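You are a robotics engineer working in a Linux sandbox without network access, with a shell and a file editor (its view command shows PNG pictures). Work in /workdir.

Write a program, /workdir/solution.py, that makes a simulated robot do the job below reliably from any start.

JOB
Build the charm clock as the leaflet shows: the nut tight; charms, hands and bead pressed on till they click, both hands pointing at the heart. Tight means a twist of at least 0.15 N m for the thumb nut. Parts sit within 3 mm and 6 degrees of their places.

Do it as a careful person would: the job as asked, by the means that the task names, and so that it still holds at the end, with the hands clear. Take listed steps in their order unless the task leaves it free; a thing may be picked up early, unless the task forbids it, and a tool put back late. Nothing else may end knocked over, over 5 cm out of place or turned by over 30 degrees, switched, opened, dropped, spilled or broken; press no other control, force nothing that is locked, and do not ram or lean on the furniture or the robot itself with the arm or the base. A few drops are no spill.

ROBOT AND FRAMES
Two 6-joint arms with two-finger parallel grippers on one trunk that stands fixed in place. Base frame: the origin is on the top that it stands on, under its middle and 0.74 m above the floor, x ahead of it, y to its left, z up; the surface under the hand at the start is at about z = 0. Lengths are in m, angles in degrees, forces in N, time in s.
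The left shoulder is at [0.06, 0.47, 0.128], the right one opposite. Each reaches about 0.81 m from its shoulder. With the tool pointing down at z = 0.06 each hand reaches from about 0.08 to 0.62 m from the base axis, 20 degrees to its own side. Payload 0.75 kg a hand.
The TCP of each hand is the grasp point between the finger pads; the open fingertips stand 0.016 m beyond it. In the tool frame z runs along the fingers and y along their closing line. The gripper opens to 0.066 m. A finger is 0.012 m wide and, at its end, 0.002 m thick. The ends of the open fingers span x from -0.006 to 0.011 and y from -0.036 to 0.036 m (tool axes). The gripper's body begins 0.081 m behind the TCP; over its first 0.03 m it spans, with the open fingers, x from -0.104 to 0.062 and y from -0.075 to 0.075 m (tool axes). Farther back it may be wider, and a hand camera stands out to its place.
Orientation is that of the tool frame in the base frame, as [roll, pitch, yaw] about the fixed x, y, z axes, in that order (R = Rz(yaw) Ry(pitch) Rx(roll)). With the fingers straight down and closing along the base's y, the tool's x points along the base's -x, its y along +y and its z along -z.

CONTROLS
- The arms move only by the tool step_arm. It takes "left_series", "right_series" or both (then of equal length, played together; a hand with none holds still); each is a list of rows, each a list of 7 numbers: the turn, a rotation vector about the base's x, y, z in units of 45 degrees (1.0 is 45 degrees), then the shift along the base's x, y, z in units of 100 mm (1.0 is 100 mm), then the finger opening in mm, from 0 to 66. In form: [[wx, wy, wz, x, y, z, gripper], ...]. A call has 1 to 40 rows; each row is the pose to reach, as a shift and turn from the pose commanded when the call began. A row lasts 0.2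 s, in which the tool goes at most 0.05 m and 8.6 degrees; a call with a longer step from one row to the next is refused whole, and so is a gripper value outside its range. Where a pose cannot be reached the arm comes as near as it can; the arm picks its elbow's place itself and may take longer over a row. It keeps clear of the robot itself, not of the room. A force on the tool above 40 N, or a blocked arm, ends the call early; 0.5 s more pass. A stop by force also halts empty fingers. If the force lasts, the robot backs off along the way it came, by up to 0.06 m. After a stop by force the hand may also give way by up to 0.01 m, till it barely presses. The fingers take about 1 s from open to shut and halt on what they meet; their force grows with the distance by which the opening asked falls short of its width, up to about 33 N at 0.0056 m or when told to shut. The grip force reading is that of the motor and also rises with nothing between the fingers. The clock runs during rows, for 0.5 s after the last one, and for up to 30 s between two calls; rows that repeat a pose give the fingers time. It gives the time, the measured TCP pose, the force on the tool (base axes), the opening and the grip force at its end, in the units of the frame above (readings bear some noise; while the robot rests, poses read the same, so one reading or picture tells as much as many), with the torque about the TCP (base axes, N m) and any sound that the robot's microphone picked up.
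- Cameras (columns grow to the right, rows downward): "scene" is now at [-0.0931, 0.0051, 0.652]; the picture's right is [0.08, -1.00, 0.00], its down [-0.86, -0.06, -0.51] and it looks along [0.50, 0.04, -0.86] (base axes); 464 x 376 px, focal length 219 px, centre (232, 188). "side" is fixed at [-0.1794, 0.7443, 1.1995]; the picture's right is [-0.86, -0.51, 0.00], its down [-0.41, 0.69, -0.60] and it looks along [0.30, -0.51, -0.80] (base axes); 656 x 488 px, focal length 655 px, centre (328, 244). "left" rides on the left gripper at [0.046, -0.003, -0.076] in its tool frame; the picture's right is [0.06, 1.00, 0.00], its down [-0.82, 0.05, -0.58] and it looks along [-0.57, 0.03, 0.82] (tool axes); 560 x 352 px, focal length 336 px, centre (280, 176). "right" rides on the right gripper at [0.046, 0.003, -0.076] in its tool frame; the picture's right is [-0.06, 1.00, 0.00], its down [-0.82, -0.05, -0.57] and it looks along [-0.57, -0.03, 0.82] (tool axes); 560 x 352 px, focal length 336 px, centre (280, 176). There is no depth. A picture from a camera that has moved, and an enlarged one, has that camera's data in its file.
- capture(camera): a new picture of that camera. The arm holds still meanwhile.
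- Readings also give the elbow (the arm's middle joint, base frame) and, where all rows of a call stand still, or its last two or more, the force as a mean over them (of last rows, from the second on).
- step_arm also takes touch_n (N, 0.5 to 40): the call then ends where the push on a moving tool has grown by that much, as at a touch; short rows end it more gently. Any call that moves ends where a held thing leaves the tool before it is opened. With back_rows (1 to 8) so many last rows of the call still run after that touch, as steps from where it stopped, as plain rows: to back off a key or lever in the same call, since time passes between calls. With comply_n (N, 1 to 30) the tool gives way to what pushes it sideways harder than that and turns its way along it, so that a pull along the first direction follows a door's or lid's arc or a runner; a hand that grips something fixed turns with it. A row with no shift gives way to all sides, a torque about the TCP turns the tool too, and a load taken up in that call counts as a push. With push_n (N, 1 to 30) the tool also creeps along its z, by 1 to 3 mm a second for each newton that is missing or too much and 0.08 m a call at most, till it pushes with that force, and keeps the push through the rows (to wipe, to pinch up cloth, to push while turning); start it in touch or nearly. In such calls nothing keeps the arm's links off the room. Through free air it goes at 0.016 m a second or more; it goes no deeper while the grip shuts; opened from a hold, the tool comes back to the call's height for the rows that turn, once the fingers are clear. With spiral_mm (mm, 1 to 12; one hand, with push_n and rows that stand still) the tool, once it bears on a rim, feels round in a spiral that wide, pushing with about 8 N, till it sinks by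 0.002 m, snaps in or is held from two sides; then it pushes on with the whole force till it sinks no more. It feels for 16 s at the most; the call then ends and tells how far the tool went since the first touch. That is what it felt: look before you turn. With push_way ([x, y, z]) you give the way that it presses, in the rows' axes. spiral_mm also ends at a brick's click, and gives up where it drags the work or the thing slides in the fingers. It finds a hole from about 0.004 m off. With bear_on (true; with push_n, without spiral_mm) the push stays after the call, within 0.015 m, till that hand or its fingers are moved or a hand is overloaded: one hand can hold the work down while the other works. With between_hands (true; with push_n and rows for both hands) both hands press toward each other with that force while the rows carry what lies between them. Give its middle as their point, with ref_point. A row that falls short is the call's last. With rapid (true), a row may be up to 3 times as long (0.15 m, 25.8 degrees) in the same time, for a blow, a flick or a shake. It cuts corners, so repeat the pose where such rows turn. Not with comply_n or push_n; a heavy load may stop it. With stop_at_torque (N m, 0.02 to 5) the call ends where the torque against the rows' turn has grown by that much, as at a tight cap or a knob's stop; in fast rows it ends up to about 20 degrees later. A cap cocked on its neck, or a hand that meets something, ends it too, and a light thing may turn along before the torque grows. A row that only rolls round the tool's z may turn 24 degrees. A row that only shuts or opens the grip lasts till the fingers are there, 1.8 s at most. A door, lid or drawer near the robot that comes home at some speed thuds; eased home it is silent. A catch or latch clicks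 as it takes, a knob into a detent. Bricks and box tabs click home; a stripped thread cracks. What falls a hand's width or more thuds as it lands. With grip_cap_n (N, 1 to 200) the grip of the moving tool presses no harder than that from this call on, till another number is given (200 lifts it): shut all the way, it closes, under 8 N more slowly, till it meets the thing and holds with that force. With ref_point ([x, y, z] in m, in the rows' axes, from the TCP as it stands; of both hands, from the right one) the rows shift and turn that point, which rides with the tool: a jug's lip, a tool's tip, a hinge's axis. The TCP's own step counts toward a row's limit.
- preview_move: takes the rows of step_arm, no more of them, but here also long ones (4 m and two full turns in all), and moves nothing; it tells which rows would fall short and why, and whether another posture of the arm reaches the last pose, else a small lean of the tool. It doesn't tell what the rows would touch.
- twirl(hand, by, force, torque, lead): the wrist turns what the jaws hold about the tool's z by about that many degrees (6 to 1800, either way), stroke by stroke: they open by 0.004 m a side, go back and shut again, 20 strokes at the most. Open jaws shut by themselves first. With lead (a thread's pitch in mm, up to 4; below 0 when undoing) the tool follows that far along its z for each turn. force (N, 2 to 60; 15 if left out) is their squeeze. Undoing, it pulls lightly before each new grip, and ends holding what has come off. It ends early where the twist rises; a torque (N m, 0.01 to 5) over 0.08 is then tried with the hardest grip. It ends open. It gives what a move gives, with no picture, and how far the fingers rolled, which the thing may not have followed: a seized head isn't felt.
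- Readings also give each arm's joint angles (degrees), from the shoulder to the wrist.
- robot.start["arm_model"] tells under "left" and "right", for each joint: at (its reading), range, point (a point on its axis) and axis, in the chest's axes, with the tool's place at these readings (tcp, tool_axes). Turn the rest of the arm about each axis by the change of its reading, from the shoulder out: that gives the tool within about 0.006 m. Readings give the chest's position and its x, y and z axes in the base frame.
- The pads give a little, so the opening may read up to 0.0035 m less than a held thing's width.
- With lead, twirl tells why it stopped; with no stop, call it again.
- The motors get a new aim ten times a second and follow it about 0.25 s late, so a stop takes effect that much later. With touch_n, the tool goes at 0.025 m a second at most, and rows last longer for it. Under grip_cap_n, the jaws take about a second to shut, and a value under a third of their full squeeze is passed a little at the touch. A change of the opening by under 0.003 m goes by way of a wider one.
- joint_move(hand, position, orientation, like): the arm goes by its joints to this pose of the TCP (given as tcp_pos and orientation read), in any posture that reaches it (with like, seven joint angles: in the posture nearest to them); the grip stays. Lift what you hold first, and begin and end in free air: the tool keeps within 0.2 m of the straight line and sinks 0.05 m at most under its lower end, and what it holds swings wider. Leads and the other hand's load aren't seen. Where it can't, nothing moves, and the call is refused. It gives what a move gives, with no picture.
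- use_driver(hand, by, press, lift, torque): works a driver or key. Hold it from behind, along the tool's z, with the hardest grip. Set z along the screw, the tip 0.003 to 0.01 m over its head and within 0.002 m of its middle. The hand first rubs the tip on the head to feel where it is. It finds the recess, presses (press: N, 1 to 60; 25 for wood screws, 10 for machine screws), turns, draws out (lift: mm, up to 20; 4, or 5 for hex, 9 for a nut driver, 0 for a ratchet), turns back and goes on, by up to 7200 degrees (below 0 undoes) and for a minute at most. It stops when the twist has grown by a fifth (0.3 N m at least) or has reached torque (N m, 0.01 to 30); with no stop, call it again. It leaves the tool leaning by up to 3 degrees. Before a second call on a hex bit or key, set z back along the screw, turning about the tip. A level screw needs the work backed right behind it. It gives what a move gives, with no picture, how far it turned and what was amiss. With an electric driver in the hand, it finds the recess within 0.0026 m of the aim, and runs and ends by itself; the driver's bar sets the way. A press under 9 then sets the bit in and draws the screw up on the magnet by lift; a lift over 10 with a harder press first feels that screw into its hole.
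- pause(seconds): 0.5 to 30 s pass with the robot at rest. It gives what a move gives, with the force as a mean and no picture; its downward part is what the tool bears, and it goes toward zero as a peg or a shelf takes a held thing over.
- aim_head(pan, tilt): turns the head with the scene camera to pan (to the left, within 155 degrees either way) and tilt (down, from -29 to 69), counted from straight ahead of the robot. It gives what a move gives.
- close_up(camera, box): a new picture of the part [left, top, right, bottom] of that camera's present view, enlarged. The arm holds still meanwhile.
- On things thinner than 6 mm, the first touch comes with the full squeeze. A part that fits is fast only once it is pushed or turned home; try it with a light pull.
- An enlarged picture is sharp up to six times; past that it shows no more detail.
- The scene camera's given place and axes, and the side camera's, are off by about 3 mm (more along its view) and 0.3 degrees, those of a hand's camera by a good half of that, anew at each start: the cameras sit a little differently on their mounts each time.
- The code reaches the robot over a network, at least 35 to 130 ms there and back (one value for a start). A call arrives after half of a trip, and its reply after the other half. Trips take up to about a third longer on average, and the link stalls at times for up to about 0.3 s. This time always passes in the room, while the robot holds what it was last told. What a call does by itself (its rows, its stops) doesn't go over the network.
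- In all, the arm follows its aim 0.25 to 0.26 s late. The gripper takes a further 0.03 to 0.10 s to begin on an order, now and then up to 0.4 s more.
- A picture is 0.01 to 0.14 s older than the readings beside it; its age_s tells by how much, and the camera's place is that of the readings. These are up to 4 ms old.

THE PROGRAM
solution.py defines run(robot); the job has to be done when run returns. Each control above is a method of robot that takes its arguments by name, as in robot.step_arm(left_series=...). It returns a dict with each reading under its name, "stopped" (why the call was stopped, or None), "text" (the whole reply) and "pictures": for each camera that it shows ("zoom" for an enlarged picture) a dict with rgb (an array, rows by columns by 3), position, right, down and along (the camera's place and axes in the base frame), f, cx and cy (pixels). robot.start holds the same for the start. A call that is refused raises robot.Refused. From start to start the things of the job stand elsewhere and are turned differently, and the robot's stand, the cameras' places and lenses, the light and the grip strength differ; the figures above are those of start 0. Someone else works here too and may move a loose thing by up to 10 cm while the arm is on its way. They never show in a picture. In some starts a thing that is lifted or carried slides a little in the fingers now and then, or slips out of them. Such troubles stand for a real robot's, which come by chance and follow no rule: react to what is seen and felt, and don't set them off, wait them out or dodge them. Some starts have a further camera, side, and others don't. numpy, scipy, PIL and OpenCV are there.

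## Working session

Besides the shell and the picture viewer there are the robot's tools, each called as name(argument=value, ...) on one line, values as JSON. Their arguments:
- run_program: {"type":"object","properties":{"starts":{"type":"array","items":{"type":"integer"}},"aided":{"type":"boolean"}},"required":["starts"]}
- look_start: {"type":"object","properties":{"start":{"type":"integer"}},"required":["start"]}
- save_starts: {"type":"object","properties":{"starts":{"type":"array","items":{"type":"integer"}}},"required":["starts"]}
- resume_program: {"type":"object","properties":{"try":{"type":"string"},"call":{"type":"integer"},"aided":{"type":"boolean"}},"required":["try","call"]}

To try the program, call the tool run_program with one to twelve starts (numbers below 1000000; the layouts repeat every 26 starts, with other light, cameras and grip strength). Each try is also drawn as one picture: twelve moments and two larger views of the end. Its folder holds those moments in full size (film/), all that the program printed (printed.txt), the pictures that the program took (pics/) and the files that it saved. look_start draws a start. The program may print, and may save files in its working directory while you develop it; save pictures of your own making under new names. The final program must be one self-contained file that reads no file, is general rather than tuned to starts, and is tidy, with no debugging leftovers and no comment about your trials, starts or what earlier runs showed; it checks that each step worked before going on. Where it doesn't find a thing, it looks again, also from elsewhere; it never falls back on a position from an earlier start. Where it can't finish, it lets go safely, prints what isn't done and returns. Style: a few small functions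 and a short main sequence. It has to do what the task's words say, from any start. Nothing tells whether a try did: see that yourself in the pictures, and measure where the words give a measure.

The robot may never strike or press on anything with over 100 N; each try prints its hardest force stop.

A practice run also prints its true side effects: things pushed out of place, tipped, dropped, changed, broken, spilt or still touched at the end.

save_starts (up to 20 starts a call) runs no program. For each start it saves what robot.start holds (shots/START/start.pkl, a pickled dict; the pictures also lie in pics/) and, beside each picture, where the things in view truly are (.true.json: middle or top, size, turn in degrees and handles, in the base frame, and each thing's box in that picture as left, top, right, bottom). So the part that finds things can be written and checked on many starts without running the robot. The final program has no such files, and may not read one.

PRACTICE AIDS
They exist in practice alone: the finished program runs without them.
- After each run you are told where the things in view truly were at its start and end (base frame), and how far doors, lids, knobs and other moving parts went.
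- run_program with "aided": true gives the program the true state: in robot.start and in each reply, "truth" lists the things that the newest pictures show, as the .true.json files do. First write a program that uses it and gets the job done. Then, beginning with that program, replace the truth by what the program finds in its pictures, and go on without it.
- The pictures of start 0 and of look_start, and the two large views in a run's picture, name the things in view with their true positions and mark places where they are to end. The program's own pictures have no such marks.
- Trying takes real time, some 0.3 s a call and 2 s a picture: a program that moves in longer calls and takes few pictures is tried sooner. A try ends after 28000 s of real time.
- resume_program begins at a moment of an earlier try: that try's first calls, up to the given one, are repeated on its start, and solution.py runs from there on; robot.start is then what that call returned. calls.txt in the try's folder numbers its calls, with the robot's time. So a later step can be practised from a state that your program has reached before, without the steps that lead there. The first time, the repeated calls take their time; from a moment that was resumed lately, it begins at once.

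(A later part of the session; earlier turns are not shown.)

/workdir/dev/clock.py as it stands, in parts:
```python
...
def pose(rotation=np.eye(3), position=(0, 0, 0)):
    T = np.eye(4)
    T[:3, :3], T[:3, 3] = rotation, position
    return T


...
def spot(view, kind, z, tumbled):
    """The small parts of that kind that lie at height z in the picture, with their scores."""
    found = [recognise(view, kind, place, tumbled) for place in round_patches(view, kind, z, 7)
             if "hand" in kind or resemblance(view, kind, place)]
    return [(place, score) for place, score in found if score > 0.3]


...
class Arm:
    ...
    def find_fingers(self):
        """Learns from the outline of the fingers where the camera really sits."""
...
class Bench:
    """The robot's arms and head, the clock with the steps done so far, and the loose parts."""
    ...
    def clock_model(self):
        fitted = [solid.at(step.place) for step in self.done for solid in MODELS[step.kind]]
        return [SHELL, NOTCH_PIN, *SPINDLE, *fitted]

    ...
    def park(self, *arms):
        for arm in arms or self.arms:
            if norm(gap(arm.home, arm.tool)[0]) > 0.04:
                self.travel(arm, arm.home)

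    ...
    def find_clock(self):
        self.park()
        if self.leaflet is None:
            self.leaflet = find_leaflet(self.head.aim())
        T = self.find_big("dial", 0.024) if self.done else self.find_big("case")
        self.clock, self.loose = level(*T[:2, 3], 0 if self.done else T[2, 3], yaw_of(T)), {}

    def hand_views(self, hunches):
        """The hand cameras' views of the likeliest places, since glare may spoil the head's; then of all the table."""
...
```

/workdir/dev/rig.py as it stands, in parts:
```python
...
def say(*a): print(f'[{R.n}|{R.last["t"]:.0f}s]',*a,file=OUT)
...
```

```bash
cd /workdir && cat src/h_steps.py src/i_main.py; cat use.sh; cat dev/rig.py
```

```text
# ---------------------------------------------------------------- taking and putting

def sight(view, kind, near, reach):
    """The pose of a part that lies still within reach of where it is expected."""
    model, period = MODELS[kind], LOOKS[kind][3]
    if kind == "dial":
        T, _ = best_of(slide(view, model, nudged(near, degrees=a * UP), reach) for a in (-6, -3, 0, 3, 6))
        T, share = fit(view, model, T, 0.005, [0.02, 0.02, 0.02, 5, 5, 5])
    else:
        yaws = range(0, period if period and reach > 0.01 and tilt_of(near) < 45 else 1, 12)
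        slack = [0.01, 0.01, 0.003, 1, 1, 10 if period or 45 < tilt_of(near) < 135 else 0.01]
        starts = best_few((slide(view, model, near @ level(0, 0, 0, wrap(a, period or 1)), reach) for a in yaws), 3)
        starts = [pose(S[:3, :3], view.on_level(view.project(S[:3, 3]), near[2, 3])) for S in starts]
        overlap = functools.partial(resemblance, view, kind, strict=False)
        T, share = max((fit(view, model, S, 0.003, slack) for S in starts), key=lambda f: f[1] * overlap(f[0]))
        share *= overlap(T) > (0.5 if reach > 0.01 else 0.25)
    if share < 0.55 and kind == "nut" and view.mend_glare():
        return sight(view, kind, near, reach)
    if share < 0.55:
        raise Trouble(f"the {kind} is not where it was")
    return T


def get_around(arm, plan, T):
    """Lowers the open fingers around the part at T, by the camera and by their touch on the table. Gives its pose."""
    over = arm.above(T @ plan.grip, 0.015 if tilt_of(T) < 45 else 0.02)
    arm.settle(over, within=2 * MM, above=5 * MM, below=8 * MM, tries=2)
    floor = None
    for attempt in range(6):
        view = arm.look()
        T = sight(view, plan.kind, T, 0.005)
        tips = min(carry(arm.tool, finger.rings[1])[:, 2].min() for finger in fingers(arm.width))
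        foot = lowest(plan.kind, T)[2]
        if arm.push > 4.5 and 0 < tips - foot < 12 * MM and plan.kind != "dial":
            floor = tips
        if floor is not None:
            ray = middle(plan.kind, T) - view.pose[:3, 3]
            T = nudged(T, ray / ray[2] * (floor - foot))
        shift, turned = gap(T @ plan.grip, arm.tool)
        front, side, _ = np.abs(shift * [1, 1, 0] @ arm.tool[:3, :3]) / MM
        in_place = front < 1.5 + attempt / 4 and side < 2 and -shift[2] / MM < 1.5 + attempt / 2
        if in_place and norm(turned) < 4 and arm.push < 8:
            return T
        if arm.push > 4.5:
            arm.rise(0.018)
        arm.settle(T @ plan.grip)
    raise Trouble(f"the fingers did not get around the {plan.kind}")


def viewpoint(arm, grasp):
    """The pose from which the hand camera shows a part before it is gripped."""
    return nudged(arm.above(grasp, 0.036), 0.006 * grasp[:3, 0] * [1, 1, 0] * (arm.distance(grasp) > 0.15))


def pick_up(bench, plan):
    """Takes the part as planned; or, if it lies turned another way, notes that and leaves it. Tells which."""
    arm, kind, grasp = plan.arm, plan.kind, plan.part @ plan.grip
    bench.use(arm)
    bench.travel(arm, viewpoint(arm, grasp), opening=plan.width + 14 * MM)
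    T = sight(arm.look(), kind, plan.part, 0.025)
    if norm(gap(T, plan.part)[1]) > 15:
        plan.part[:] = moved_like(plan.part, T)
        return False
    T = get_around(arm, plan, T)
    held = inv(arm.tool) @ T
    arm.grip(0)
    if not -5 * MM < arm.width - plan.width < 2 * MM:
        raise Trouble(f"the {kind} is not between the fingers")
    arm.load = plan
    arm.held = arm.taken = nudged(held, (0, inv(plan.grip)[1, 3] - held[1, 3], 0))
    bench.loose[kind] = [T for T in bench.loose[kind] if T is not plan.part]
    return True


def see_held(arm):
    """Finds where the part now sits between the fingers, and gives the view. The bead takes an enlarged picture."""
    whole = arm.look()
    kind, taken = arm.load.kind, arm.tool @ arm.taken
    if arm.width < 8 * MM:
        raise Trouble(f"the {kind} slipped out")
    model, spin = MODELS[kind], bool(LOOKS[kind][3])
    view = arm.look(middle(kind, taken), 3) if kind == "bead" else whole
    found = [fit(view, model, arm.tool @ arm.held, 0.0015, [0.002, 0.002, 0.0005, 0.7, 0.7, 0.01 + 5 * spin], taken)]
    if found[0][1] < 0.7:
        pads = arm.tool @ PADS
        starts = [slide(view, model, pads @ pose(turn([0, pivot, 0])) @ inv(pads) @ taken @ level(0, 0, 0, yaw), 0.006)
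                  for pivot in range(-80, 81, 20) for yaw in (0, -18, 18, 36, -36)[:1 + 4 * spin]]
        found += [fit(view, model, T, 0.002, [0.003, 0.003, 0.003, 8, 8, 0.01 + 8 * spin]) for T in best_few(starts, 5)]
        slid = slide(view, model, taken, 0.006)[0]
        found += [fit(view, model, slid, 0.002, [0.003, 0.003, 0.001, 0.7, 0.7, 0.01 + 8 * spin])]
    T, share = max(found, key=lambda f: f[1] - min(tilt_of(inv(taken) @ f[0]) / 50, 0.25))
    arm.load.shaky = share <= 0.5 or norm(gap(T, taken)[1]) > 15
    if not arm.load.shaky or share > 0.5 and tilt_of(inv(T) @ arm.tool) > STEEP:
        arm.held = inv(arm.tool) @ T
    if arm.load.shaky:
        raise Trouble(f"the {kind} has turned between the fingers")
    whole.blockers += [(solid, T) for solid in model]
    whole.mask = None
    return whole


def lower(arm, T, force):
    """Lowers the held part toward T until it clicks or bears with that force."""
    for _ in range(25):
        shift, _ = gap(arm.holding_at(T), arm.tool)
        step = np.r_[shift[:2] * 0.6 * (arm.push < 6), -3.5 * MM]
        if not arm.move(nudged(arm.tool, step)) or arm.push > force or shift[2] > 4 * MM:
            return


def above_seat(bench, arm, place):
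    return gap(arm.tool @ arm.held, bench.clock @ place)[0][2]


def line_up(bench, arm, place):
    """Takes the held part to just above the tip of its peg or of the spindle."""
    tip = 6 * MM if norm(place[:2, 3]) > 0.01 else 74 * MM - place[2, 3]
    bench.travel(arm, arm.holding_at(bench.clock @ place, max(tip + 0.03, 0.05)))
    bench.see_clock(arm, see_held(arm), 0.012)
    clicks = bench.link.clicks
    for _ in range(4):
        arm.settle(arm.holding_at(bench.clock @ place, tip + 5 * MM), above=3 * MM, below=4 * MM)
        if bench.link.clicks != clicks:
            return
        bench.follow_clock(see_held(arm))
        shift, turned = gap(bench.clock @ place, arm.tool @ arm.held)
        if -shift[2] < tip + 11 * MM and norm(shift[:2]) < 1.8 * MM and norm(turned) < 3:
            return


def toppled(kind, T):
    """Where a part comes to lie that is let go at T."""
    pivot = level(*lowest(kind, T))
    return T if tilt_of(T) > 80 else pivot @ pose(turn(righting(T))) @ inv(pivot) @ T


def swing_down(kind, T, tool):
    """The tool's way that lowers the hub of a hand which stands on its tip at T; the hub turns between the pads."""
    if "hand" not in kind or not 45 < tilt_of(T) < 80:
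        return []
    tip, pads = lowest(kind, T), tool @ PADS
    swings = np.outer(np.linspace(0, tilt_of(T) - 10, 5)[1:], T[:3, 1])
    lever = pads[:3, 3] - tip
    return [nudged(pads, turn(-swing) @ lever - lever, 0.55 * swing) @ inv(PADS) for swing in swings]


def set_down(bench, arm, T):
    kind = arm.load.kind
    bench.travel(arm, arm.holding_at(T, 0.02))
    lower(arm, T, 5)
    T = moved_like(T, arm.tool @ arm.held)
    arm.move(*swing_down(kind, T, T @ inv(arm.held)), step=0.01)
    bench.loose.setdefault(kind, []).append(toppled(kind, T))
    arm.let_go(14 * MM)


def reachable(bench, arm, T, room):
    """Whether the arm gets down to T, with that much room toward the robot's own body."""
    body = min((arm.shoulder, np.zeros(3)), key=lambda point: norm(point[:2] - T[:2, 3]))
    inward = (body - T[:3, 3]) * [1, 1, 0]
    return arm.can_reach(*bench.route(arm, viewpoint(arm, T)), nudged(T, room * (inward / norm(inward) - 0.5 * UP)))


def all_plans(bench, kind, parts, goal):
    obstacles = bench.obstacles()
    return ranked(plan for part in parts for arm in bench.arms
                  for plan in plans(arm, kind, part, goal, obstacles, bench.leaflet))


def first_feasible(bench, candidates, room):
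    known = {}
    for plan in candidates:
        arm, ends = plan.arm, (plan.part @ plan.grip, plan.goal @ level(0, 0, 0, plan.spin) @ plan.grip)
        keys = [(arm.side, *T.round(4).flat) for T in ends]
        for key, T in zip(keys, ends):
            if key not in known and all(known.get(other, True) for other in keys):
                bench.park(*(other for other in bench.arms if other is not arm))
                known[key] = reachable(bench, arm, T, room)
        if all(known.get(key) for key in keys):
            return plan


def relay_plan(bench, kind, goal, room):
    """The first leg of a way by a free spot, where the part is gripped anew. Its cost is that of both legs."""
    part = min(bench.loose[kind], key=lambda T: norm(T[:2, 3] - goal[:2, 3]))
    spot, candidates = bench.free_spots(kind, [bench.nearest_arm(T) for T in (part, goal)], goal)[0], []
    for yaw in range(0, LOOKS[kind][3] or 1, 45):
        stop = spot @ level(0, 0, 0, yaw)
        for onward in all_plans(bench, kind, [stop], goal)[:1]:
            candidates += [replace(plan, cost=plan.cost + onward.cost + DETOUR)
                           for plan in all_plans(bench, kind, [part], stop)]
    return first_feasible(bench, sorted(candidates, key=lambda plan: plan.cost), room)


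def best_plan(bench, kind, goal, choosy):
    """The best way to goal. It leads by a free spot if it must; if choosy, also where the direct way is awkward."""
    for room in (10 * MM, 2 * MM, -2.5 * MM):
        direct = first_feasible(bench, all_plans(bench, kind, bench.loose[kind], goal), room)
        awkward = direct is None or choosy and direct.cost > 2 * DETOUR and norm(gap(direct.part, goal)[0]) > 0.01
        relay = relay_plan(bench, kind, goal, room) if awkward and kind != "dial" else None
        if direct or relay:
            return min(filter(None, (direct, relay)), key=lambda plan: plan.cost)
    raise Trouble(f"the {kind} is out of reach")


def inspect(bench, kind, part):
    """Looks closely, from two sides, how a part lies."""
    arm, place, sightings = bench.nearest_arm(part), place_of(kind, part), []
    for view in bench.side_views(place, 0.055):
        near = [P for P in round_patches(view, kind, place[2, 3], 5) if norm(gap(P, place)[0]) < 0.03]
        T, _ = max((how_it_lies(kind, (view, P)) for P in [place, *near[:2]]),
                   key=lambda f: f[1] - 5 * norm(middle(kind, f[0])[:2] - place[:2, 3]))
        sightings.append((view if "hand" in kind else arm.look(middle(kind, T), 2.5), place_of(kind, T)))
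    T, score = how_it_lies(kind, *sightings)
    if score < 0.5:
        raise Trouble(f"the {kind} is not where it was")
    if kind == "nut" and T[:3, 2] @ part[:3, 2] < -0.3:
        T = T @ NUT_OVER
    return nudged(T, (place[2, 3] - lowest(kind, T)[2]) * UP)


def tipping_plans(bench, arm, kind, part):
    """Ways of taking a tumbled part to a free spot: tipped there toward upright, or else laid to suit that."""
    pitch = 90 if tilt_of(part) < 135 else ON_HEAD[kind]
    tilt, tipped = (-25, 25) if pitch == 90 else (-38, 68 if "hand" in kind else 92)
    edges = [edge for edge in EDGES[kind] if pitch > 90 or part[2, :2] @ polar(1, edge) < -0.98]
    edges = [0] if pitch > 90 and "hand" in kind else edges
    obstacles, points = bench.obstacles(but=part), gripper_points(0.04)

    def cost(T):
        body = carry(T, points[points[:, 2] < -0.04])
        low = body[body[:, 2] < 0.04]
        sagging = bool(len(low)) * abs(np.cos(np.radians(arm.roll(T))))
        return awkwardness(arm, T, points, obstacles, bench.leaflet) + bench.crowding(low, 0.018) + sagging

    ways = [(0, edge, tumbled_grip(kind, pitch, edge, 0, tilt), tipped) for edge in edges]
    ways += [(3 * DETOUR, edge, tumbled_grip(kind, pitch, edge, heading, slant), pitch)
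             for edge in edges for heading in (0, 180) for slant in (0, 20, -20)]
    ways = [(extra + cost(part @ grip), edge, grip, then) for extra, edge, grip, then in ways]
    spots = bench.free_spots(kind, [arm], part)[:30:2]
    for taking, edge, grip, then in sorted(ways, key=lambda way: way[0])[:4]:
        for place in (spot @ level(0, 0, 0, yaw) for spot in spots for yaw in ALL_ROUND if taking < HOPELESS):
            goal = lying(kind, place, then, edge)
            onward = (then == pitch) * cost(goal @ tumbled_grip(kind, pitch, edge, 0, tilt))
            onward += sum(cost(T) for T in swing_down(kind, goal, goal @ grip)[-1:])
            turning = abs(arm.roll(goal @ grip) - arm.roll(part @ grip)) / 200
            yield Plan(taking + cost(goal @ grip) + onward + turning, arm, kind, part, goal, grip, 0)


def set_upright(bench, kind, part):
    """Tips a part that lies on its head onto its edge, and one on its edge onto its foot."""
    for _ in range(7):
        part[:] = inspect(bench, kind, part)
        if tilt_of(part) < 45:
            part[:] = level(*part[:3, 3], yaw_of(part))
            return
        candidates = ranked(plan for arm in bench.arms for plan in tipping_plans(bench, arm, kind, part))
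        plan = first_feasible(bench, candidates, 5 * MM)
        if plan is None:
            raise Trouble(f"the tumbled {kind} is out of reach")
        if pick_up(bench, plan):
            set_down(bench, plan.arm, plan.goal)
            part = bench.loose[kind][-1]
    raise Trouble(f"the {kind} could not be set upright")


def fetch(bench, kind, place):
    """Picks up such a part, first any on the dial, with a grip that suits that place on the clock. Gives the arm."""
    if not bench.loose.get(kind):
        bench.survey(kind)
    bench.loose[kind] = [T for T in bench.loose[kind] if T[2, 3] > 0.02] or bench.loose[kind]
    if kind in bench.tumbled:
        for part in list(bench.loose[kind]):
            set_upright(bench, kind, part)
        bench.tumbled.remove(kind)
    for attempt in range(5):
        goal = bench.clock @ place
        plan = best_plan(bench, kind, goal, choosy=attempt < 2)
        if pick_up(bench, plan):
            if plan.goal is goal:
                return plan.arm
            set_down(bench, plan.arm, plan.goal @ level(0, 0, 0, plan.spin))
    raise Trouble(f"no good grip on the {kind} was found")


# ---------------------------------------------------------------- the steps

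def watch_dial(bench, arm):
    """Finds where the dial sits between the fingers, by the head camera."""
    body = prism("", box(-104, 66, -78, 78), [(-200, 1), (-60, 1)], spacing=50)
    T = arm.tool @ arm.held
    view = bench.head.look(T[:3, 3], 0.3, [(solid, arm.tool) for solid in (body, *fingers(arm.width))])
    arm.held = inv(arm.tool) @ sight(view, "dial", T, 0.015)


def steer_dial(bench, arm, seat, height, within):
    """Corrects the dial until it hangs that high over its seat, or bears on the spindle."""
    arm.unload()
    for _ in range(4):
        watch_dial(bench, arm)
        shift, turned = gap(seat, arm.tool @ arm.held)
        if arm.push > 10 or norm(shift[:2]) < within and norm(turned) < 0.8 and -shift[2] < height + 4 * MM:
< truncated lines 303-557 >
...oubted.update(bench.left_to_do[:1])
        bench.done += bench.left_to_do[:1]
    if popped > 0:
        missing = missing_charms(bench)[:popped]
        bench.done = [step for step in bench.done if step not in missing]
        near = [step for step in bench.pressed if norm(gap(step.place, last.place)[0]) < 0.045]
        if len(missing) < popped:
            bench.doubted |= {step for step in near if step.place[2, 3] == max(other.place[2, 3] for other in near)}
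    bench.doubted &= set(bench.done)
    bench.link.clicks = len(bench.pressed)


def look_in_place(bench, step):
    """Notes whether the step's part already lies on its peg or on the spindle."""
    place = bench.clock @ step.place
    view = bench.head.look(place[:3, 3], 0.14)
    if step.kind == "nut":
        T = slide(view, MODELS["nut"], nudged(place, 4 * MM * UP), 0.004)[0]
        bench.nut_started = resemblance(view, "nut", T, strict=False) > 0.5
    elif step.kind != "dial":
        T, score = identify(view, step.kind, place)
        if score > 0.55:
            bench.loose[step.kind] = [level(*place[:3, 3], yaw_of(T))]


def put_aside(bench, arm):
    """Lays the held part on a bare place; one that sits badly in the fingers is not first carried up for a look."""
    if arm.load.kind == "dial":
        return set_down(bench, arm, bench.dial_origin)
    if not arm.load.shaky:
        bench.survey(None)
    arm.load.shaky = False
    spot = bench.free_spots(arm.load.kind, [arm], arm.load.part)[0]
    stance = inv(place_of(arm.load.kind, arm.load.part)) @ arm.load.part
    points, obstacles = gripper_points(arm.width + 14 * MM), bench.obstacles()

    def cost(T):
        tool = arm.holding_at(T)
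        return awkwardness(arm, tool, points, obstacles, bench.leaflet) + abs(arm.roll(tool)) / 300

    set_down(bench, arm, min((spot @ level(0, 0, 0, yaw) @ stance for yaw in ALL_ROUND), key=cost))


def uncover_case(bench):
    """Takes a dial that lies unseated on the case back to where it first lay."""
    bench.park()
    dial = bench.find_big("dial", 0.025)
    if norm(gap(dial, bench.clock)[0][:2]) < 0.195:
        bench.loose = {"dial": [dial]}
        put_aside(bench, fetch(bench, "dial", inv(bench.clock) @ bench.dial_origin))


def free_fingers(bench, arm, step):
    """Opens shut fingers unless they hold a loose part. One that proves fast on the clock is done, but in doubt."""
    if arm.load and arm.width > 8 * MM and step in STEPS[2:] and try_pull(bench, arm, step.place):
        arm.let_go()
        bench.done.append(step)
        bench.doubted.add(step)
    arm.unload()
    if not arm.opening and (arm.load is None or arm.width < 8 * MM):
        arm.let_go()


def take_stock(bench, last):
    """Frees the hands, finds the clock anew and sees how far the job has got."""
    for arm in bench.arms:
        free_fingers(bench, arm, last)
        if arm.load and arm.load.shaky:
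            put_aside(bench, arm)
    if not bench.done and bench.dial_origin is not None and not any(arm.load for arm in bench.arms):
        uncover_case(bench)
    bench.find_clock()
    recount(bench, last)
    for arm in bench.arms:
        if arm.load:
            put_aside(bench, arm)
    bench.park()
    if bench.left_to_do:
        look_in_place(bench, bench.left_to_do[0])


def build(bench):
    """Works through the leaflet; after a trouble it takes stock and tries again."""
    tries, unsure, step = collections.Counter(), True, STEPS[0]
    while (bench.doubted or bench.left_to_do or unsure) and tries[step] < 10:
        try:
            if unsure:
                take_stock(bench, step)
                unsure = False
                continue
            step = min([*bench.doubted, *bench.left_to_do], key=STEPS.index)
            {"dial": seat_dial, "nut": fasten_nut}.get(step.kind, press_fit)(bench, step)
            bench.done.append(step)
            bench.link.clicks = min(bench.link.clicks, len(bench.pressed))
            unsure = step.kind in ("nut", "bead") or bench.link.clicks < len(bench.pressed)
        except FAILURES as trouble:
            print(f"{step.name}: {trouble}")
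            bench.tumbled |= {step.kind} & EDGES.keys()
            for arm in bench.arms:
                arm.mishaps.append(arm.tool)
            unsure = True
        tries[step] += 1


def withdraw(bench):
    """Puts back what is still in the fingers and takes the hands clear."""
    for arm in bench.arms:
        with contextlib.suppress(*FAILURES):
            if arm.load:
                free_fingers(bench, arm, bench.left_to_do[0])
            if arm.load:
                set_down(bench, arm, arm.load.part)
        with contextlib.suppress(*FAILURES):
            if not arm.opening:
                arm.let_go()
            bench.park(arm)


def run(robot):
    bench = Bench(robot)
    with contextlib.suppress(*FAILURES):
        bench.park()
        for arm in bench.arms:
            arm.find_fingers()
    build(bench)
    withdraw(bench)
    left = [step.name for step in STEPS if step not in bench.done or step in bench.doubted or bench.askew[step]]
    print("Not done: " + ", ".join(left) if left else "The clock is built.")


#!/bin/bash
echo "import sys; sys.path.insert(0,'/workdir/dev')" > /workdir/solution.py; cat /workdir/dev/$1.py >> /workdir/solution.py; date
"""dev harness: logging, overlays, checkpoints"""
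import sys,pickle,os,time,traceback,functools
import numpy as np, cv2
import clock as C
from base import Log
from an import overlay
np.set_printoptions(precision=1, suppress=True, linewidth=200, floatmode='fixed')
R=None; T0=time.time(); fits=[]; OUT=None
def say(*a): print(f'[{R.n}|{R.last["t"]:.0f}s]',*a,file=OUT)
def P(T): return f'{T[:3,3]*1000} y{C.yaw_of(T):.1f} t{C.tilt_of(T):.1f}'
def flush():
    global fits
    if fits:
        v=fits[-1][0]; last={}
        for w,S,T,sh,n,pose in fits:
            if w is v: last[S[0].colour+str(len(S)>3)]=(S,v.pose@np.linalg.inv(pose)@T,sh,n)
        keep=v.blockers,v.mask; v.blockers=[b for b in v.blockers][:4]; v.mask=None
        im=overlay(v,[(S,T,(255,0,0) if len(S)>3 else (0,255,0)) for S,T,sh,n in last.values()],k=1.5)
        v.blockers,v.mask=keep
        cv2.putText(im,f'{fits[-1][4]} '+' '.join(f'{x[2]:.2f}' for x in last.values()),(4,20),0,0.7,(255,0,255),2)
        os.makedirs('ov',exist_ok=True); cv2.imwrite(f'ov/{fits[-1][4]:04d}.jpg',im[...,::-1])
    fits=[]
def hook(obj,name,after=None,before=None):
    f=getattr(obj,name)
    @functools.wraps(f)
    def g(*a,**k):
        if before: before(*a,**k)
        try: r=f(*a,**k)
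        except C.Trouble as e:
            say('!!',name,e); raise
        except (ValueError,cv2.error):
            say('!!!! ARITHMETIC',name); traceback.print_exc(file=OUT); raise
        if after: after(r,*a,**k)
        return r
    setattr(obj,name,g)
def setup(robot):
    global R,OUT
    R=Log(robot); OUT=open('out.txt','w',buffering=1)
    def onfit(r,view,S,*a,**k):
        views=[view]
        if fits and fits[-1][0] is not views[0]: flush()
        if R.log and R.log[-1][1] in('capture','close_up'): fits.append((views[0],S,r[0],r[1],R.n,views[0].pose.copy()))
    hook(C,'fit',onfit)
    st={}
    def bmove(arm,*g,**k): st['a']=arm.tool
    def onmove(r,arm,*g,**k):
        if not g: return
        n=arm.link.now; s,t=C.gap(g[-1],st['a']); s2,t2=C.gap(arm.tool,st['a'])
        ex=' '.join(str(n.get(k)) for k in ('heard','stopped',arm.side+' hand out of reach, approached as far as the arm can') if n.get(k))
        say(f'   {arm.side[0]} cmd{s*1000}{np.linalg.norm(t):.0f}° got{s2*1000} z{arm.tool[2,3]*1000:.1f} F{np.array(n[arm.side+"_wrist_force"])} Tz{arm.twist:.2f} w{arm.width*1000:.1f}',ex)
    hook(C.Arm,'move',onmove,bmove)
    hook(C.Arm,'twirl',lambda r,arm,a,**k:say(f'   twirl {a:.0f} roll {arm.roll(arm.tool):.1f} z{arm.tool[2,3]*1000:.1f} Fz{arm.push:.1f} Tz{arm.twist:.2f} w{arm.width*1000:.1f}','' if r else 'STOP',arm.link.now.get('heard') or ''))
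    hook(C.Arm,'can_reach',lambda r,arm,*g:r or say('  preview',arm.side,g[-1][:3,3]*1000,f"{C.heading_of(g[-1]):.0f}",R.log[-1][3]['text'][25:110]))
    hook(C,'sight',lambda r,v,kind,T,*a:say(' sight',kind,P(r),'d',C.gap(r,T)[0]*1000,f'share {fits[-1][3]:.2f}' if fits else ''))
    def bh(arm,*a): st['h']=arm.held
    hook(C,'see_held',lambda r,arm:say(' held',arm.load.kind,arm.held[:3,3]*1000,'d',C.gap(arm.held,st['h'])[0]*1000,C.gap(arm.held,st['h'])[1],f'share {fits[-1][3]:.2f}' if fits else '','SLID'*int(np.linalg.norm(C.gap(arm.held,st['h'])[0])>0.0025 or np.linalg.norm(C.gap(arm.held,st['h'])[1])>6)),bh)
    def bc(b,*a,**k): st['c']=b.clock
    hook(C.Bench,'see_clock',lambda r,b,arm,*a,**k:say(' clock',P(b.clock),'d',C.gap(b.clock,st['c'])[0]*1000,'lean',arm.lean,f'share {fits[-1][3]:.2f}' if fits else ''),bc)
    hook(C.Bench,'follow_clock',lambda r,b,*a,**k:say(' follow',P(b.clock),'d',C.gap(b.clock,st['c'])[0]*1000,f'share {fits[-1][3]:.2f}' if fits else ''),bc)
    hook(C.Bench,'find_clock',lambda r,b:say('find_clock',P(b.clock),'leaflet',None if b.leaflet is None else P(b.leaflet)))
    hook(C.Bench,'survey',lambda r,b,*a,**k:say('survey',{k:[(T[:2,3]*1000).round().astype(int).tolist() for T in v] for k,v in b.loose.items()}))
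    hook(C.Arm,'find_fingers',lambda r,a:say('mount',a.side,a.mount_error*1000,f'share {fits[-1][3]:.2f}'))
    hook(C,'pick_up',None,lambda b,p:say(f'PICK {p.kind} {p.arm.side} cost {p.cost:.1f} at {P(p.part)} heading {C.heading_of(p.part@p.grip):.0f} tilt {np.degrees(np.arcsin(p.grip[2,0])):.0f} spin {p.spin}'))
    def bl(arm,T,*a,**k): say(' lower from',C.gap(arm.holding_at(T),arm.tool)[0]*1000,C.gap(arm.holding_at(T),arm.tool)[1])
    hook(C,'lower',lambda r,arm,T,*a,**k:say(' lowered to',C.gap(arm.holding_at(T),arm.tool)[0]*1000,C.gap(arm.holding_at(T),arm.tool)[1],f'F{arm.push:.0f}'),bl)
    hook(C,'set_down',None,lambda b,arm,T:say('SET_DOWN',arm.load.kind,P(T)))
    hook(C,'pin_shows',lambda r,b,T:say('pin_shows',r,P(T)))
    hook(C,'stroke',lambda r,arm,**k:say(f'stroke twist {r:.2f}'))
    hook(C,'take_stock',None,lambda b,*a:say('TAKE_STOCK clicks',b.link.clicks,'done',len(b.done)))
    def pre(b,step): say('STEP',step.name,f'real {time.time()-T0:.0f}s'); checkpoint(b,f'c{R.n}',quiet=True)
    for n in ('seat_dial','fasten_nut','press_fit'): hook(C,n,lambda r,b,step:say('DONE',step.name),pre)
    hook(C.Link,'call',lambda r,l,c,**k:(r.get('stopped') or r.get('heard') not in(None,'snap')) and c=='step_arm' and 'spiral_mm' not in k and 'torque grew' not in str(r.get('stopped')) and say('EVENT',r.get('heard'),r.get('stopped')))
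    seen=set()
    def tr(r,l,c,**k):
        for t in r.get('truth') or []:
            key=(t['name'],*np.round(np.array(t['centre'])*100),t['tilt']//10)
            if c=='close_up' and t['tilt']>12 and key not in seen and not any(a.load for a in st['b'].arms): seen.add(key); say('TILTED',t['name'],t['centre'],t['tilt'])
    hook(C.Link,'call',tr)
    hook(C.Bench,'park',None,lambda b,*a:st.__setitem__('b',b))
    def dump(view,model,near,reach,r):
        os.makedirs('mc',exist_ok=True)
        pickle.dump(dict(rgb=(view.rgb*255).round().astype(np.uint8),pose=view.pose,f=view.f,centre=view.centre,blockers=[(s.rings,s.convex,T) for s,T in view.blockers],done=[C.STEPS.index(s) for s in st['b'].done],near=near,reach=reach,result=r),open(f'mc/{R.n:04d}.pkl','wb'))
    hook(C,'match_clock',lambda r,*a:(r[1]<0.85 and say(f' match {r[1]:.2f}'),dump(*a,r)))
    return R
def checkpoint(b,name,quiet=False):
    r=b.link.robot; b.link.robot=None; keep=b.link.now,b.done
    b.link.now={k:v for k,v in b.link.now.items() if k!='pictures'}; b.done=[C.STEPS.index(s) for s in b.done]
    views=[v for v in (getattr(b.head,'whole',None),*(getattr(a,'seen',None) for a in b.arms)) if v is not None]
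    store=[(v,v.rgb,v.maps,v.mask) for v in views]
    for v in views: v.maps={}; v.mask=None; v.rgb=None
    os.makedirs('ck',exist_ok=True); pickle.dump(b,open(f'ck/{name}.pkl','wb')); b.link.robot=r; b.link.now,b.done=keep
    for v,*x in store[::-1]: v.rgb,v.maps,v.mask=x
    if not quiet: say('CHECKPOINT',name,'call',R.n,f'real {time.time()-T0:.0f}s')
def restore(path):
    b=pickle.load(open(path,'rb')); b.link.robot=R; b.done=[C.STEPS[i] for i in b.done]
    b.link.call('pause',seconds=0.5); return b
def truth(cam,*names,near=None):
    for t in R.capture(camera=cam).get('truth',[]):
        if t['name'] in names or near is not None and np.linalg.norm(np.array(t['centre'][:2])-near[:2])<0.015: say('  TRUTH',t['name'],np.array(t['centre'])*1000,t['yaw'],t['tilt'])
def guarded(f):
    def run(robot):
        setup(robot)
        try: f(R)
        except Exception: traceback.print_exc(file=OUT); traceback.print_exc(limit=-2,file=sys.stdout)
        flush(); R.save(); say(f'END real {time.time()-T0:.0f}s')
    return run
_setup=setup
def setup(robot):
    r=_setup(robot)
    hook(C.Arm,"feel_in",lambda r,arm,*a:say('SPIRAL',arm.link.now.get('heard'),str(arm.link.now.get('stopped'))[30:90]))
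    def rel(r,arm,*a): say(' release',f'roll {arm.roll(arm.tool):.1f}')
    hook(C.Arm,'release',rel)
    def aimed(r,b,arm,kind,place,aim):
        import types; plan=types.SimpleNamespace(kind=kind)
        v,S,T=fits[-1][:3]; ts=R.log[-1][3].get('truth') or []
        c=[t['yaw'] for t in ts if t['name'] in('clock case','clock dial')][:1]
        tt=[round(C.wrap(t['yaw']-c[0],C.LOOKS[plan.kind][3])) for t in ts if c and np.linalg.norm(np.array(t['centre'][:2])-T[:2,3])<0.03 and t['name'].split()[0] in plan.kind]
        say('AIMED',plan.kind,f'{C.yaw_of(C.inv(b.clock@place)@T):.1f} share {fits[-1][3]:.2f} aim {aim:.1f} true',tt)
    hook(C,'see_aim',aimed)
    pl={}
    def bp(b,arm,place): pl.update(n=R.n,c=b.link.clicks); pl['f']=[]
    hook(C,'fit',lambda r,*a,**k:pl.get('f') is not None and pl['f'].append(r[1]))
    hook(C,'try_pull',lambda r,b,arm,place:R.n>pl['n'] and say('PULL',arm.load.kind,'fast' if r else 'loose',np.round(pl['f'][-4:],2).tolist()),bp)
    def insp(r,b,kind,T):
        ts=[t for t in R.log[-1][3].get('truth') or [] if np.linalg.norm(np.array(t['centre'][:2])-r[:2,3])<0.035]
        say('INSPECT',kind,P(r),[(t['name'],t['yaw'],t['tilt']) for t in ts])
    hook(C,'inspect',insp)
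    def hil(r,kind,*ss):
        if len(ss)<2: return
        views=[s[0] for s in ss]; place=[s[1] for s in ss]
        os.makedirs('hl',exist_ok=True); say(f' lies {r[1]:.2f}',P(r[0]))
        pickle.dump(dict(kind=kind,place=place,truth=R.log[-1][3].get('truth'),views=[dict(rgb=(v.rgb*255).round().astype(np.uint8),pose=v.pose,f=v.f,centre=v.centre,blockers=[(s.rings,s.convex,T) for s,T in v.blockers]) for v in views]),open(f'hl/{R.n:04d}_{len(os.listdir("hl"))}.pkl','wb'))
    hook(C,'how_it_lies',hil)
    hook(C,'look_in_place',lambda r,b,step:step.kind!='dial' and (b.nut_started if step.kind=='nut' else len(b.loose.get(step.kind,[]))==1) and say('INPLACE?',step.name))
    return r
```

```bash
cd /workdir && cat > dev/t18.py <<'EOF'
from rig import *
import rig
@guarded
def run(robot):
    b=C.Bench(robot)
    b.park()
    for arm in b.arms: arm.find_fingers()
    b.find_clock()
    clock=[(s,b.clock) for s in b.clock_model()]+b.behind_leaflet
    t0=time.time()
    for view,z in b.hand_views({}):
        view.blockers+=clock
        out=[]
        for kind in ('heart','bead','nut','hour hand'):
            out+=[(kind,(T[:2,3]*1000).round().tolist(),round(s,2)) for T,s in C.spot(view,kind,z,False) if s>0.45]
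        rig.say('VIEW',view.pose[:3,3]*1000,out)
    b.park()
    print('ok',time.time()-t0)
EOF
./use.sh t18
```

```text
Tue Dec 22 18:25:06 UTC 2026
```

run_program(starts=[1071,1062,1066,1068])

```text
start 1071: the program ran to its end; ended at 82 s after 46 calls; force stops 0; side effects: none; picture: runs/068_start1071/film.png
truly, at the start (base frame, m): clock case middle [0.339, -0.013, 0.037], turned -91.0 degrees; clock dial middle [0.291, 0.347, 0.017], turned 84.0 degrees; thumb nut middle [0.177, 0.126, 0.005], turned -35.0 degrees; flower charm middle [0.27, -0.159, 0.006], turned -154.0 degrees; star charm middle [0.113, -0.16, 0.006], turned 12.0 degrees; flower charm middle [0.209, -0.247, 0.006], turned -119.0 degrees; heart charm middle [0.174, -0.427, 0.006], turned -174.0 degrees; flower charm middle [0.362, -0.192, 0.006], turned -136.0 degrees; flower charm middle [0.279, -0.262, 0.006], turned -65.0 degrees; star charm middle [0.331, -0.35, 0.006], turned -29.0 degrees; flower charm middle [0.276, -0.382, 0.006], turned 45.0 degrees; flower charm middle [0.436, -0.2, 0.006], turned 99.0 degrees; star charm middle [0.432, -0.259, 0.006], turned 168.0 degrees; flower charm middle [0.389, -0.338, 0.006], turned 51.0 degrees; flower charm middle [0.326, -0.46, 0.006], turned 131.0 degrees; hour hand middle [0.225, 0.252, 0.005], turned -30.0 degrees
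truly, at the end (base frame, m): clock case middle [0.339, -0.013, 0.037], turned -91.0 degrees; clock dial middle [0.291, 0.347, 0.017], turned 84.0 degrees; thumb nut middle [0.177, 0.126, 0.005], turned -35.0 degrees; flower charm middle [0.27, -0.159, 0.006], turned -154.0 degrees; star charm middle [0.113, -0.16, 0.006], turned 12.0 degrees; flower charm middle [0.209, -0.247, 0.006], turned -119.0 degrees; heart charm middle [0.174, -0.427, 0.006], turned -174.0 degrees; flower charm middle [0.362, -0.192, 0.006], turned -136.0 degrees; flower charm middle [0.279, -0.262, 0.006], turned -65.0 degrees; star charm middle [0.331, -0.35, 0.006], turned -29.0 degrees; flower charm middle [0.276, -0.382, 0.006], turned 45.0 degrees; flower charm middle [0.436, -0.2, 0.006], turned 99.0 degrees; star charm middle [0.432, -0.259, 0.006], turned 168.0 degrees; flower charm middle [0.389, -0.338, 0.006], turned 51.0 degrees; flower charm middle [0.326, -0.46, 0.006], turned 131.0 degrees; hour hand middle [0.225, 0.252, 0.005], turned -30.0 degrees
ok 86.17985701560974

start 1062: the program ran to its end; ended at 81 s after 46 calls; force stops 0; side effects: none; picture: runs/068_start1062/film.png
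truly, at the start (base frame, m): clock case middle [0.321, -0.059, 0.037], turned -86.0 degrees; clock dial middle [0.29, 0.363, 0.01], turned -134.0 degrees; thumb nut middle [0.361, 0.208, 0.005], turned -42.0 degrees; flower charm middle [0.137, -0.149, 0.006], turned 39.0 degrees; star charm middle [0.163, -0.205, 0.006], turned 100.0 degrees; flower charm middle [0.201, -0.351, 0.006], turned 144.0 degrees; heart charm middle [0.27, -0.438, 0.006], turned 122.0 degrees; flower charm middle [0.337, -0.249, 0.006], turned -92.0 degrees; flower charm middle [0.373, -0.313, 0.006], turned -49.0 degrees; star charm middle [0.226, -0.276, 0.006], turned 30.0 degrees; flower charm middle [0.144, -0.362, 0.006], turned 31.0 degrees; flower charm middle [0.386, -0.215, 0.006], turned -113.0 degrees; star charm middle [0.441, -0.282, 0.006], turned 96.0 degrees; flower charm middle [0.452, -0.419, 0.006], turned -160.0 degrees; flower charm middle [0.419, -0.472, 0.006], turned 20.0 degrees; hour hand middle [0.151, 0.058, 0.005], turned 21.0 degrees
truly, at the end (base frame, m): clock case middle [0.321, -0.059, 0.037], turned -86.0 degrees; clock dial middle [0.29, 0.363, 0.01], turned -134.0 degrees; thumb nut middle [0.361, 0.208, 0.005], turned -42.0 degrees; flower charm middle [0.137, -0.149, 0.006], turned 39.0 degrees; star charm middle [0.163, -0.205, 0.006], turned 100.0 degrees; flower charm middle [0.201, -0.351, 0.006], turned 144.0 degrees; heart charm middle [0.27, -0.438, 0.006], turned 122.0 degrees; flower charm middle [0.337, -0.249, 0.006], turned -92.0 degrees; flower charm middle [0.373, -0.313, 0.006], turned -49.0 degrees; star charm middle [0.226, -0.276, 0.006], turned 30.0 degrees; flower charm middle [0.144, -0.362, 0.006], turned 31.0 degrees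; flower charm middle [0.386, -0.215, 0.006], turned -113.0 degrees; star charm middle [0.441, -0.282, 0.006], turned 96.0 degrees; flower charm middle [0.452, -0.419, 0.006], turned -160.0 degrees; flower charm middle [0.419, -0.472, 0.006], turned 20.0 degrees; hour hand middle [0.151, 0.058, 0.005], turned 21.0 degrees
ok 85.6028311252594

start 1066: the program ran to its end; ended at 79 s after 46 calls; force stops 0; side effects: none; picture: runs/068_start1066/film.png
truly, at the start (base frame, m): clock case middle [0.332, 0.007, 0.037], turned -88.0 degrees; clock dial middle [0.425, 0.399, 0.008], turned 109.0 degrees; thumb nut middle [0.11, 0.134, 0.005], turned 129.0 degrees; flower charm middle [0.274, -0.132, 0.006], turned -30.0 degrees; star charm middle [0.235, -0.249, 0.006], turned 113.0 degrees; flower charm middle [0.163, -0.308, 0.006], turned -154.0 degrees; heart charm middle [0.282, -0.312, 0.006], turned -57.0 degrees; flower charm middle [0.284, -0.189, 0.006], turned -45.0 degrees; flower charm middle [0.288, -0.255, 0.006], turned -20.0 degrees; star charm middle [0.364, -0.326, 0.006], turned 6.0 degrees; flower charm middle [0.29, -0.405, 0.006], turned 88.0 degrees; flower charm middle [0.344, -0.188, 0.006], turned -57.0 degrees; star charm middle [0.449, -0.269, 0.006], turned -176.0 degrees; flower charm middle [0.461, -0.342, 0.006], turned -176.0 degrees; flower charm middle [0.525, -0.309, 0.006], turned 111.0 degrees; hour hand middle [0.168, 0.091, 0.005], turned 10.0 degrees
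truly, at the end (base frame, m): clock case middle [0.332, 0.007, 0.037], turned -88.0 degrees; clock dial middle [0.425, 0.399, 0.008], turned 109.0 degrees; thumb nut middle [0.11, 0.134, 0.005], turned 129.0 degrees; flower charm middle [0.274, -0.132, 0.006], turned -30.0 degrees; star charm middle [0.235, -0.249, 0.006], turned 113.0 degrees; flower charm middle [0.163, -0.308, 0.006], turned -154.0 degrees; heart charm middle [0.282, -0.312, 0.006], turned -57.0 degrees; flower charm middle [0.284, -0.189, 0.006], turned -45.0 degrees; flower charm middle [0.288, -0.255, 0.006], turned -20.0 degrees; star charm middle [0.364, -0.326, 0.006], turned 6.0 degrees; flower charm middle [0.29, -0.405, 0.006], turned 88.0 degrees; flower charm middle [0.344, -0.188, 0.006], turned -57.0 degrees; star charm middle [0.449, -0.269, 0.006], turned -176.0 degrees; flower charm middle [0.461, -0.342, 0.006], turned -176.0 degrees; flower charm middle [0.525, -0.309, 0.006], turned 111.0 degrees; hour hand middle [0.168, 0.091, 0.005], turned 10.0 degrees
ok 85.98648524284363

start 1068: the program ran to its end; ended at 79 s after 46 calls; force stops 0; side effects: none; picture: runs/068_start1068/film.png
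truly, at the start (base frame, m): clock case middle [0.343, -0.039, 0.037], turned -89.0 degrees; clock dial middle [0.265, 0.302, 0.016], turned 104.0 degrees; thumb nut middle [0.245, -0.267, 0.005], turned 166.0 degrees; flower charm middle [0.059, -0.177, 0.006], turned 87.0 degrees; star charm middle [0.108, -0.229, 0.006], turned 79.0 degrees; flower charm middle [0.062, -0.339, 0.006], turned 81.0 degrees; heart charm middle [0.337, -0.508, 0.006], turned -179.0 degrees; flower charm middle [0.291, -0.218, 0.006], turned -70.0 degrees; flower charm middle [0.309, -0.314, 0.006], turned -21.0 degrees; star charm middle [0.232, -0.33, 0.006], turned -67.0 degrees; flower charm middle [0.196, -0.414, 0.006], turned -62.0 degrees; flower charm middle [0.381, -0.219, 0.006], turned 20.0 degrees; star charm middle [0.222, -0.184, 0.006], turned 118.0 degrees; flower charm middle [0.383, -0.381, 0.006], turned -141.0 degrees; flower charm middle [0.38, -0.462, 0.006], turned -85.0 degrees; hour hand middle [0.172, 0.076, 0.005], turned 16.0 degrees
truly, at the end (base frame, m): clock case middle [0.343, -0.039, 0.037], turned -89.0 degrees; clock dial middle [0.265, 0.302, 0.016], turned 104.0 degrees; thumb nut middle [0.245, -0.267, 0.005], turned 166.0 degrees; flower charm middle [0.059, -0.177, 0.006], turned 87.0 degrees; star charm middle [0.108, -0.229, 0.006], turned 79.0 degrees; flower charm middle [0.062, -0.339, 0.006], turned 81.0 degrees; heart charm middle [0.337, -0.508, 0.006], turned -179.0 degrees; flower charm middle [0.291, -0.218, 0.006], turned -70.0 degrees; flower charm middle [0.309, -0.314, 0.006], turned -21.0 degrees; star charm middle [0.232, -0.33, 0.006], turned -67.0 degrees; flower charm middle [0.196, -0.414, 0.006], turned -62.0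 degrees; flower charm middle [0.381, -0.219, 0.006], turned 20.0 degrees; star charm middle [0.222, -0.184, 0.006], turned 118.0 degrees; flower charm middle [0.383, -0.381, 0.006], turned -141.0 degrees; flower charm middle [0.38, -0.462, 0.006], turned -85.0 degrees; hour hand middle [0.172, 0.076, 0.005], turned 16.0 degrees
ok 85.92875933647156
```

```bash
cd /workdir && cp dev/clock.py solution.py && head -5 solution.py && for s in 1071 1062; do echo == $s; grep -E "VIEW|EVENT|!!" runs/068_start$s/out.txt | cut -c1-220; done; grep -E "EVENT|!!|out of reach" runs/068_start10*/out.txt | cut -c1-200 | head
```

```text
"""Builds the charm clock: dial, thumb nut, twelve charms, two hands and the bead.

The head camera finds the parts roughly. The hand cameras then fit 3D models to
the outlines of the part and of the clock, and the arm corrects until they agree.
Lengths are in m and angles in degrees; poses are 4 x 4 matrices in the base frame.
== 1071
[11|13s] VIEW [ 280.6 -369.5  232.1] [('heart', [170.0, -419.0], np.float64(0.82)), ('hour hand', [-70.0, -234.0], np.float64(0.55)), ('hour hand', [77.0, -395.0], np.float64(0.49))]
[14|23s] VIEW [ 185.4 -265.5  235.4] [('heart', [166.0, -421.0], np.float64(0.7)), ('heart', [332.0, -690.0], np.float64(0.58)), ('hour hand', [15.0, -362.0], np.float64(0.61)), ('hour hand', [81.0, -410.0], np.float64(0
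[17|30s] VIEW [  64.9 -325.9  266.9] [('bead', [365.0, -149.0], np.float64(0.76)), ('nut', [186.0, 137.0], np.float64(0.69)), ('hour hand', [233.0, 257.0], np.float64(0.55))]
[19|34s] VIEW [ 170.1 -368.2  263.2] [('bead', [392.0, -124.0], np.float64(0.78))]
[21|37s] VIEW [ 204.2 -474.0  266.8] [('hour hand', [606.0, -497.0], np.float64(0.46)), ('hour hand', [644.0, -500.0], np.float64(0.55))]
[23|40s] VIEW [ 348.1 -341.0  266.3] [('bead', [386.0, -122.0], np.float64(0.85)), ('bead', [426.0, -48.0], np.float64(0.7))]
[25|42s] VIEW [ 370.9 -123.1  259.6] []
[27|44s] VIEW [ 183.1 -148.4  261.6] [('bead', [370.0, -139.0], np.float64(0.86)), ('nut', [181.0, 136.0], np.float64(0.78)), ('hour hand', [226.0, 257.0], np.float64(0.66))]
[30|51s] VIEW [187.5 265.6 241.5] []
[33|60s] VIEW [274.7 371.0 238.5] [('hour hand', [210.0, 214.0], np.float64(0.48)), ('hour hand', [182.0, 563.0], np.float64(0.63))]
[35|65s] VIEW [ 67.2 326.4 270.3] [('nut', [157.0, 108.0], np.float64(0.89)), ('hour hand', [194.0, 223.0], np.float64(0.71)), ('hour hand', [226.0, -18.0], np.float64(0.57))]
[37|69s] VIEW [166.9 366.1 268.1] [('hour hand', [206.0, 215.0], np.float64(0.59))]
[39|72s] VIEW [203.0 471.1 269.6] [('hour hand', [358.0, 571.0], np.float64(0.46))]
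[41|74s] VIEW [346.6 338.5 265.8] []
[43|77s] VIEW [373.8 125.6 266.9] []
[45|79s] VIEW [180.4 144.9 267.9] [('heart', [162.0, -497.0], np.float64(0.56)), ('bead', [370.0, -162.0], np.float64(0.61))]
== 1062
[11|14s] VIEW [ 282.4 -370.1  240.9] []
[14|23s] VIEW [ 185.1 -262.2  239.5] []
[17|31s] VIEW [  70.6 -327.8  269.5] [('nut', [369.0, 227.0], np.float64(0.81)), ('hour hand', [165.0, 50.0], np.float64(0.77))]
[19|34s] VIEW [ 165.4 -374.4  269.5] [('bead', [339.0, -298.0], np.float64(0.79))]
[21|37s] VIEW [ 198.5 -472.2  270.2] [('bead', [326.0, -303.0], np.float64(0.81)), ('hour hand', [612.0, -547.0], np.float64(0.47)), ('hour hand', [558.0, -618.0], np.float64(0.47)), ('hour hand', [553.0, -584.0], np.flo
[23|40s] VIEW [ 342.3 -341.8  265.9] []
[25|42s] VIEW [ 372.7 -130.5  264.2] []
[27|44s] VIEW [ 180.1 -148.8  269.4] [('nut', [366.0, 215.0], np.float64(0.82)), ('hour hand', [164.0, 41.0], np.float64(0.87))]
[30|50s] VIEW [183.8 265.6 235.1] []
[33|60s] VIEW [278.1 369.4 236.1] []
[35|65s] VIEW [ 67.3 324.5 265.5] [('hour hand', [160.0, 29.0], np.float64(0.77))]
[37|68s] VIEW [167.8 373.7 266.0] [('nut', [366.0, 207.0], np.float64(0.85)), ('hour hand', [147.0, 94.0], np.float64(0.45)), ('hour hand', [158.0, 50.0], np.float64(0.7))]
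[39|71s] VIEW [202.5 471.3 267.0] [('heart', [673.0, 433.0], np.float64(0.45))]
[41|74s] VIEW [342.8 345.8 264.5] [('heart', [674.0, 379.0], np.float64(0.51))]
[43|76s] VIEW [375.5 125.3 260.9] []
[45|78s] VIEW [180.6 145.6 264.2] [('heart', [193.0, -329.0], np.float64(0.45)), ('heart', [325.0, -240.0], np.float64(0.56)), ('bead', [324.0, -323.0], np.float64(0.55)), ('hour hand', [455.0, -452.0], np.float64(0.5))]
```

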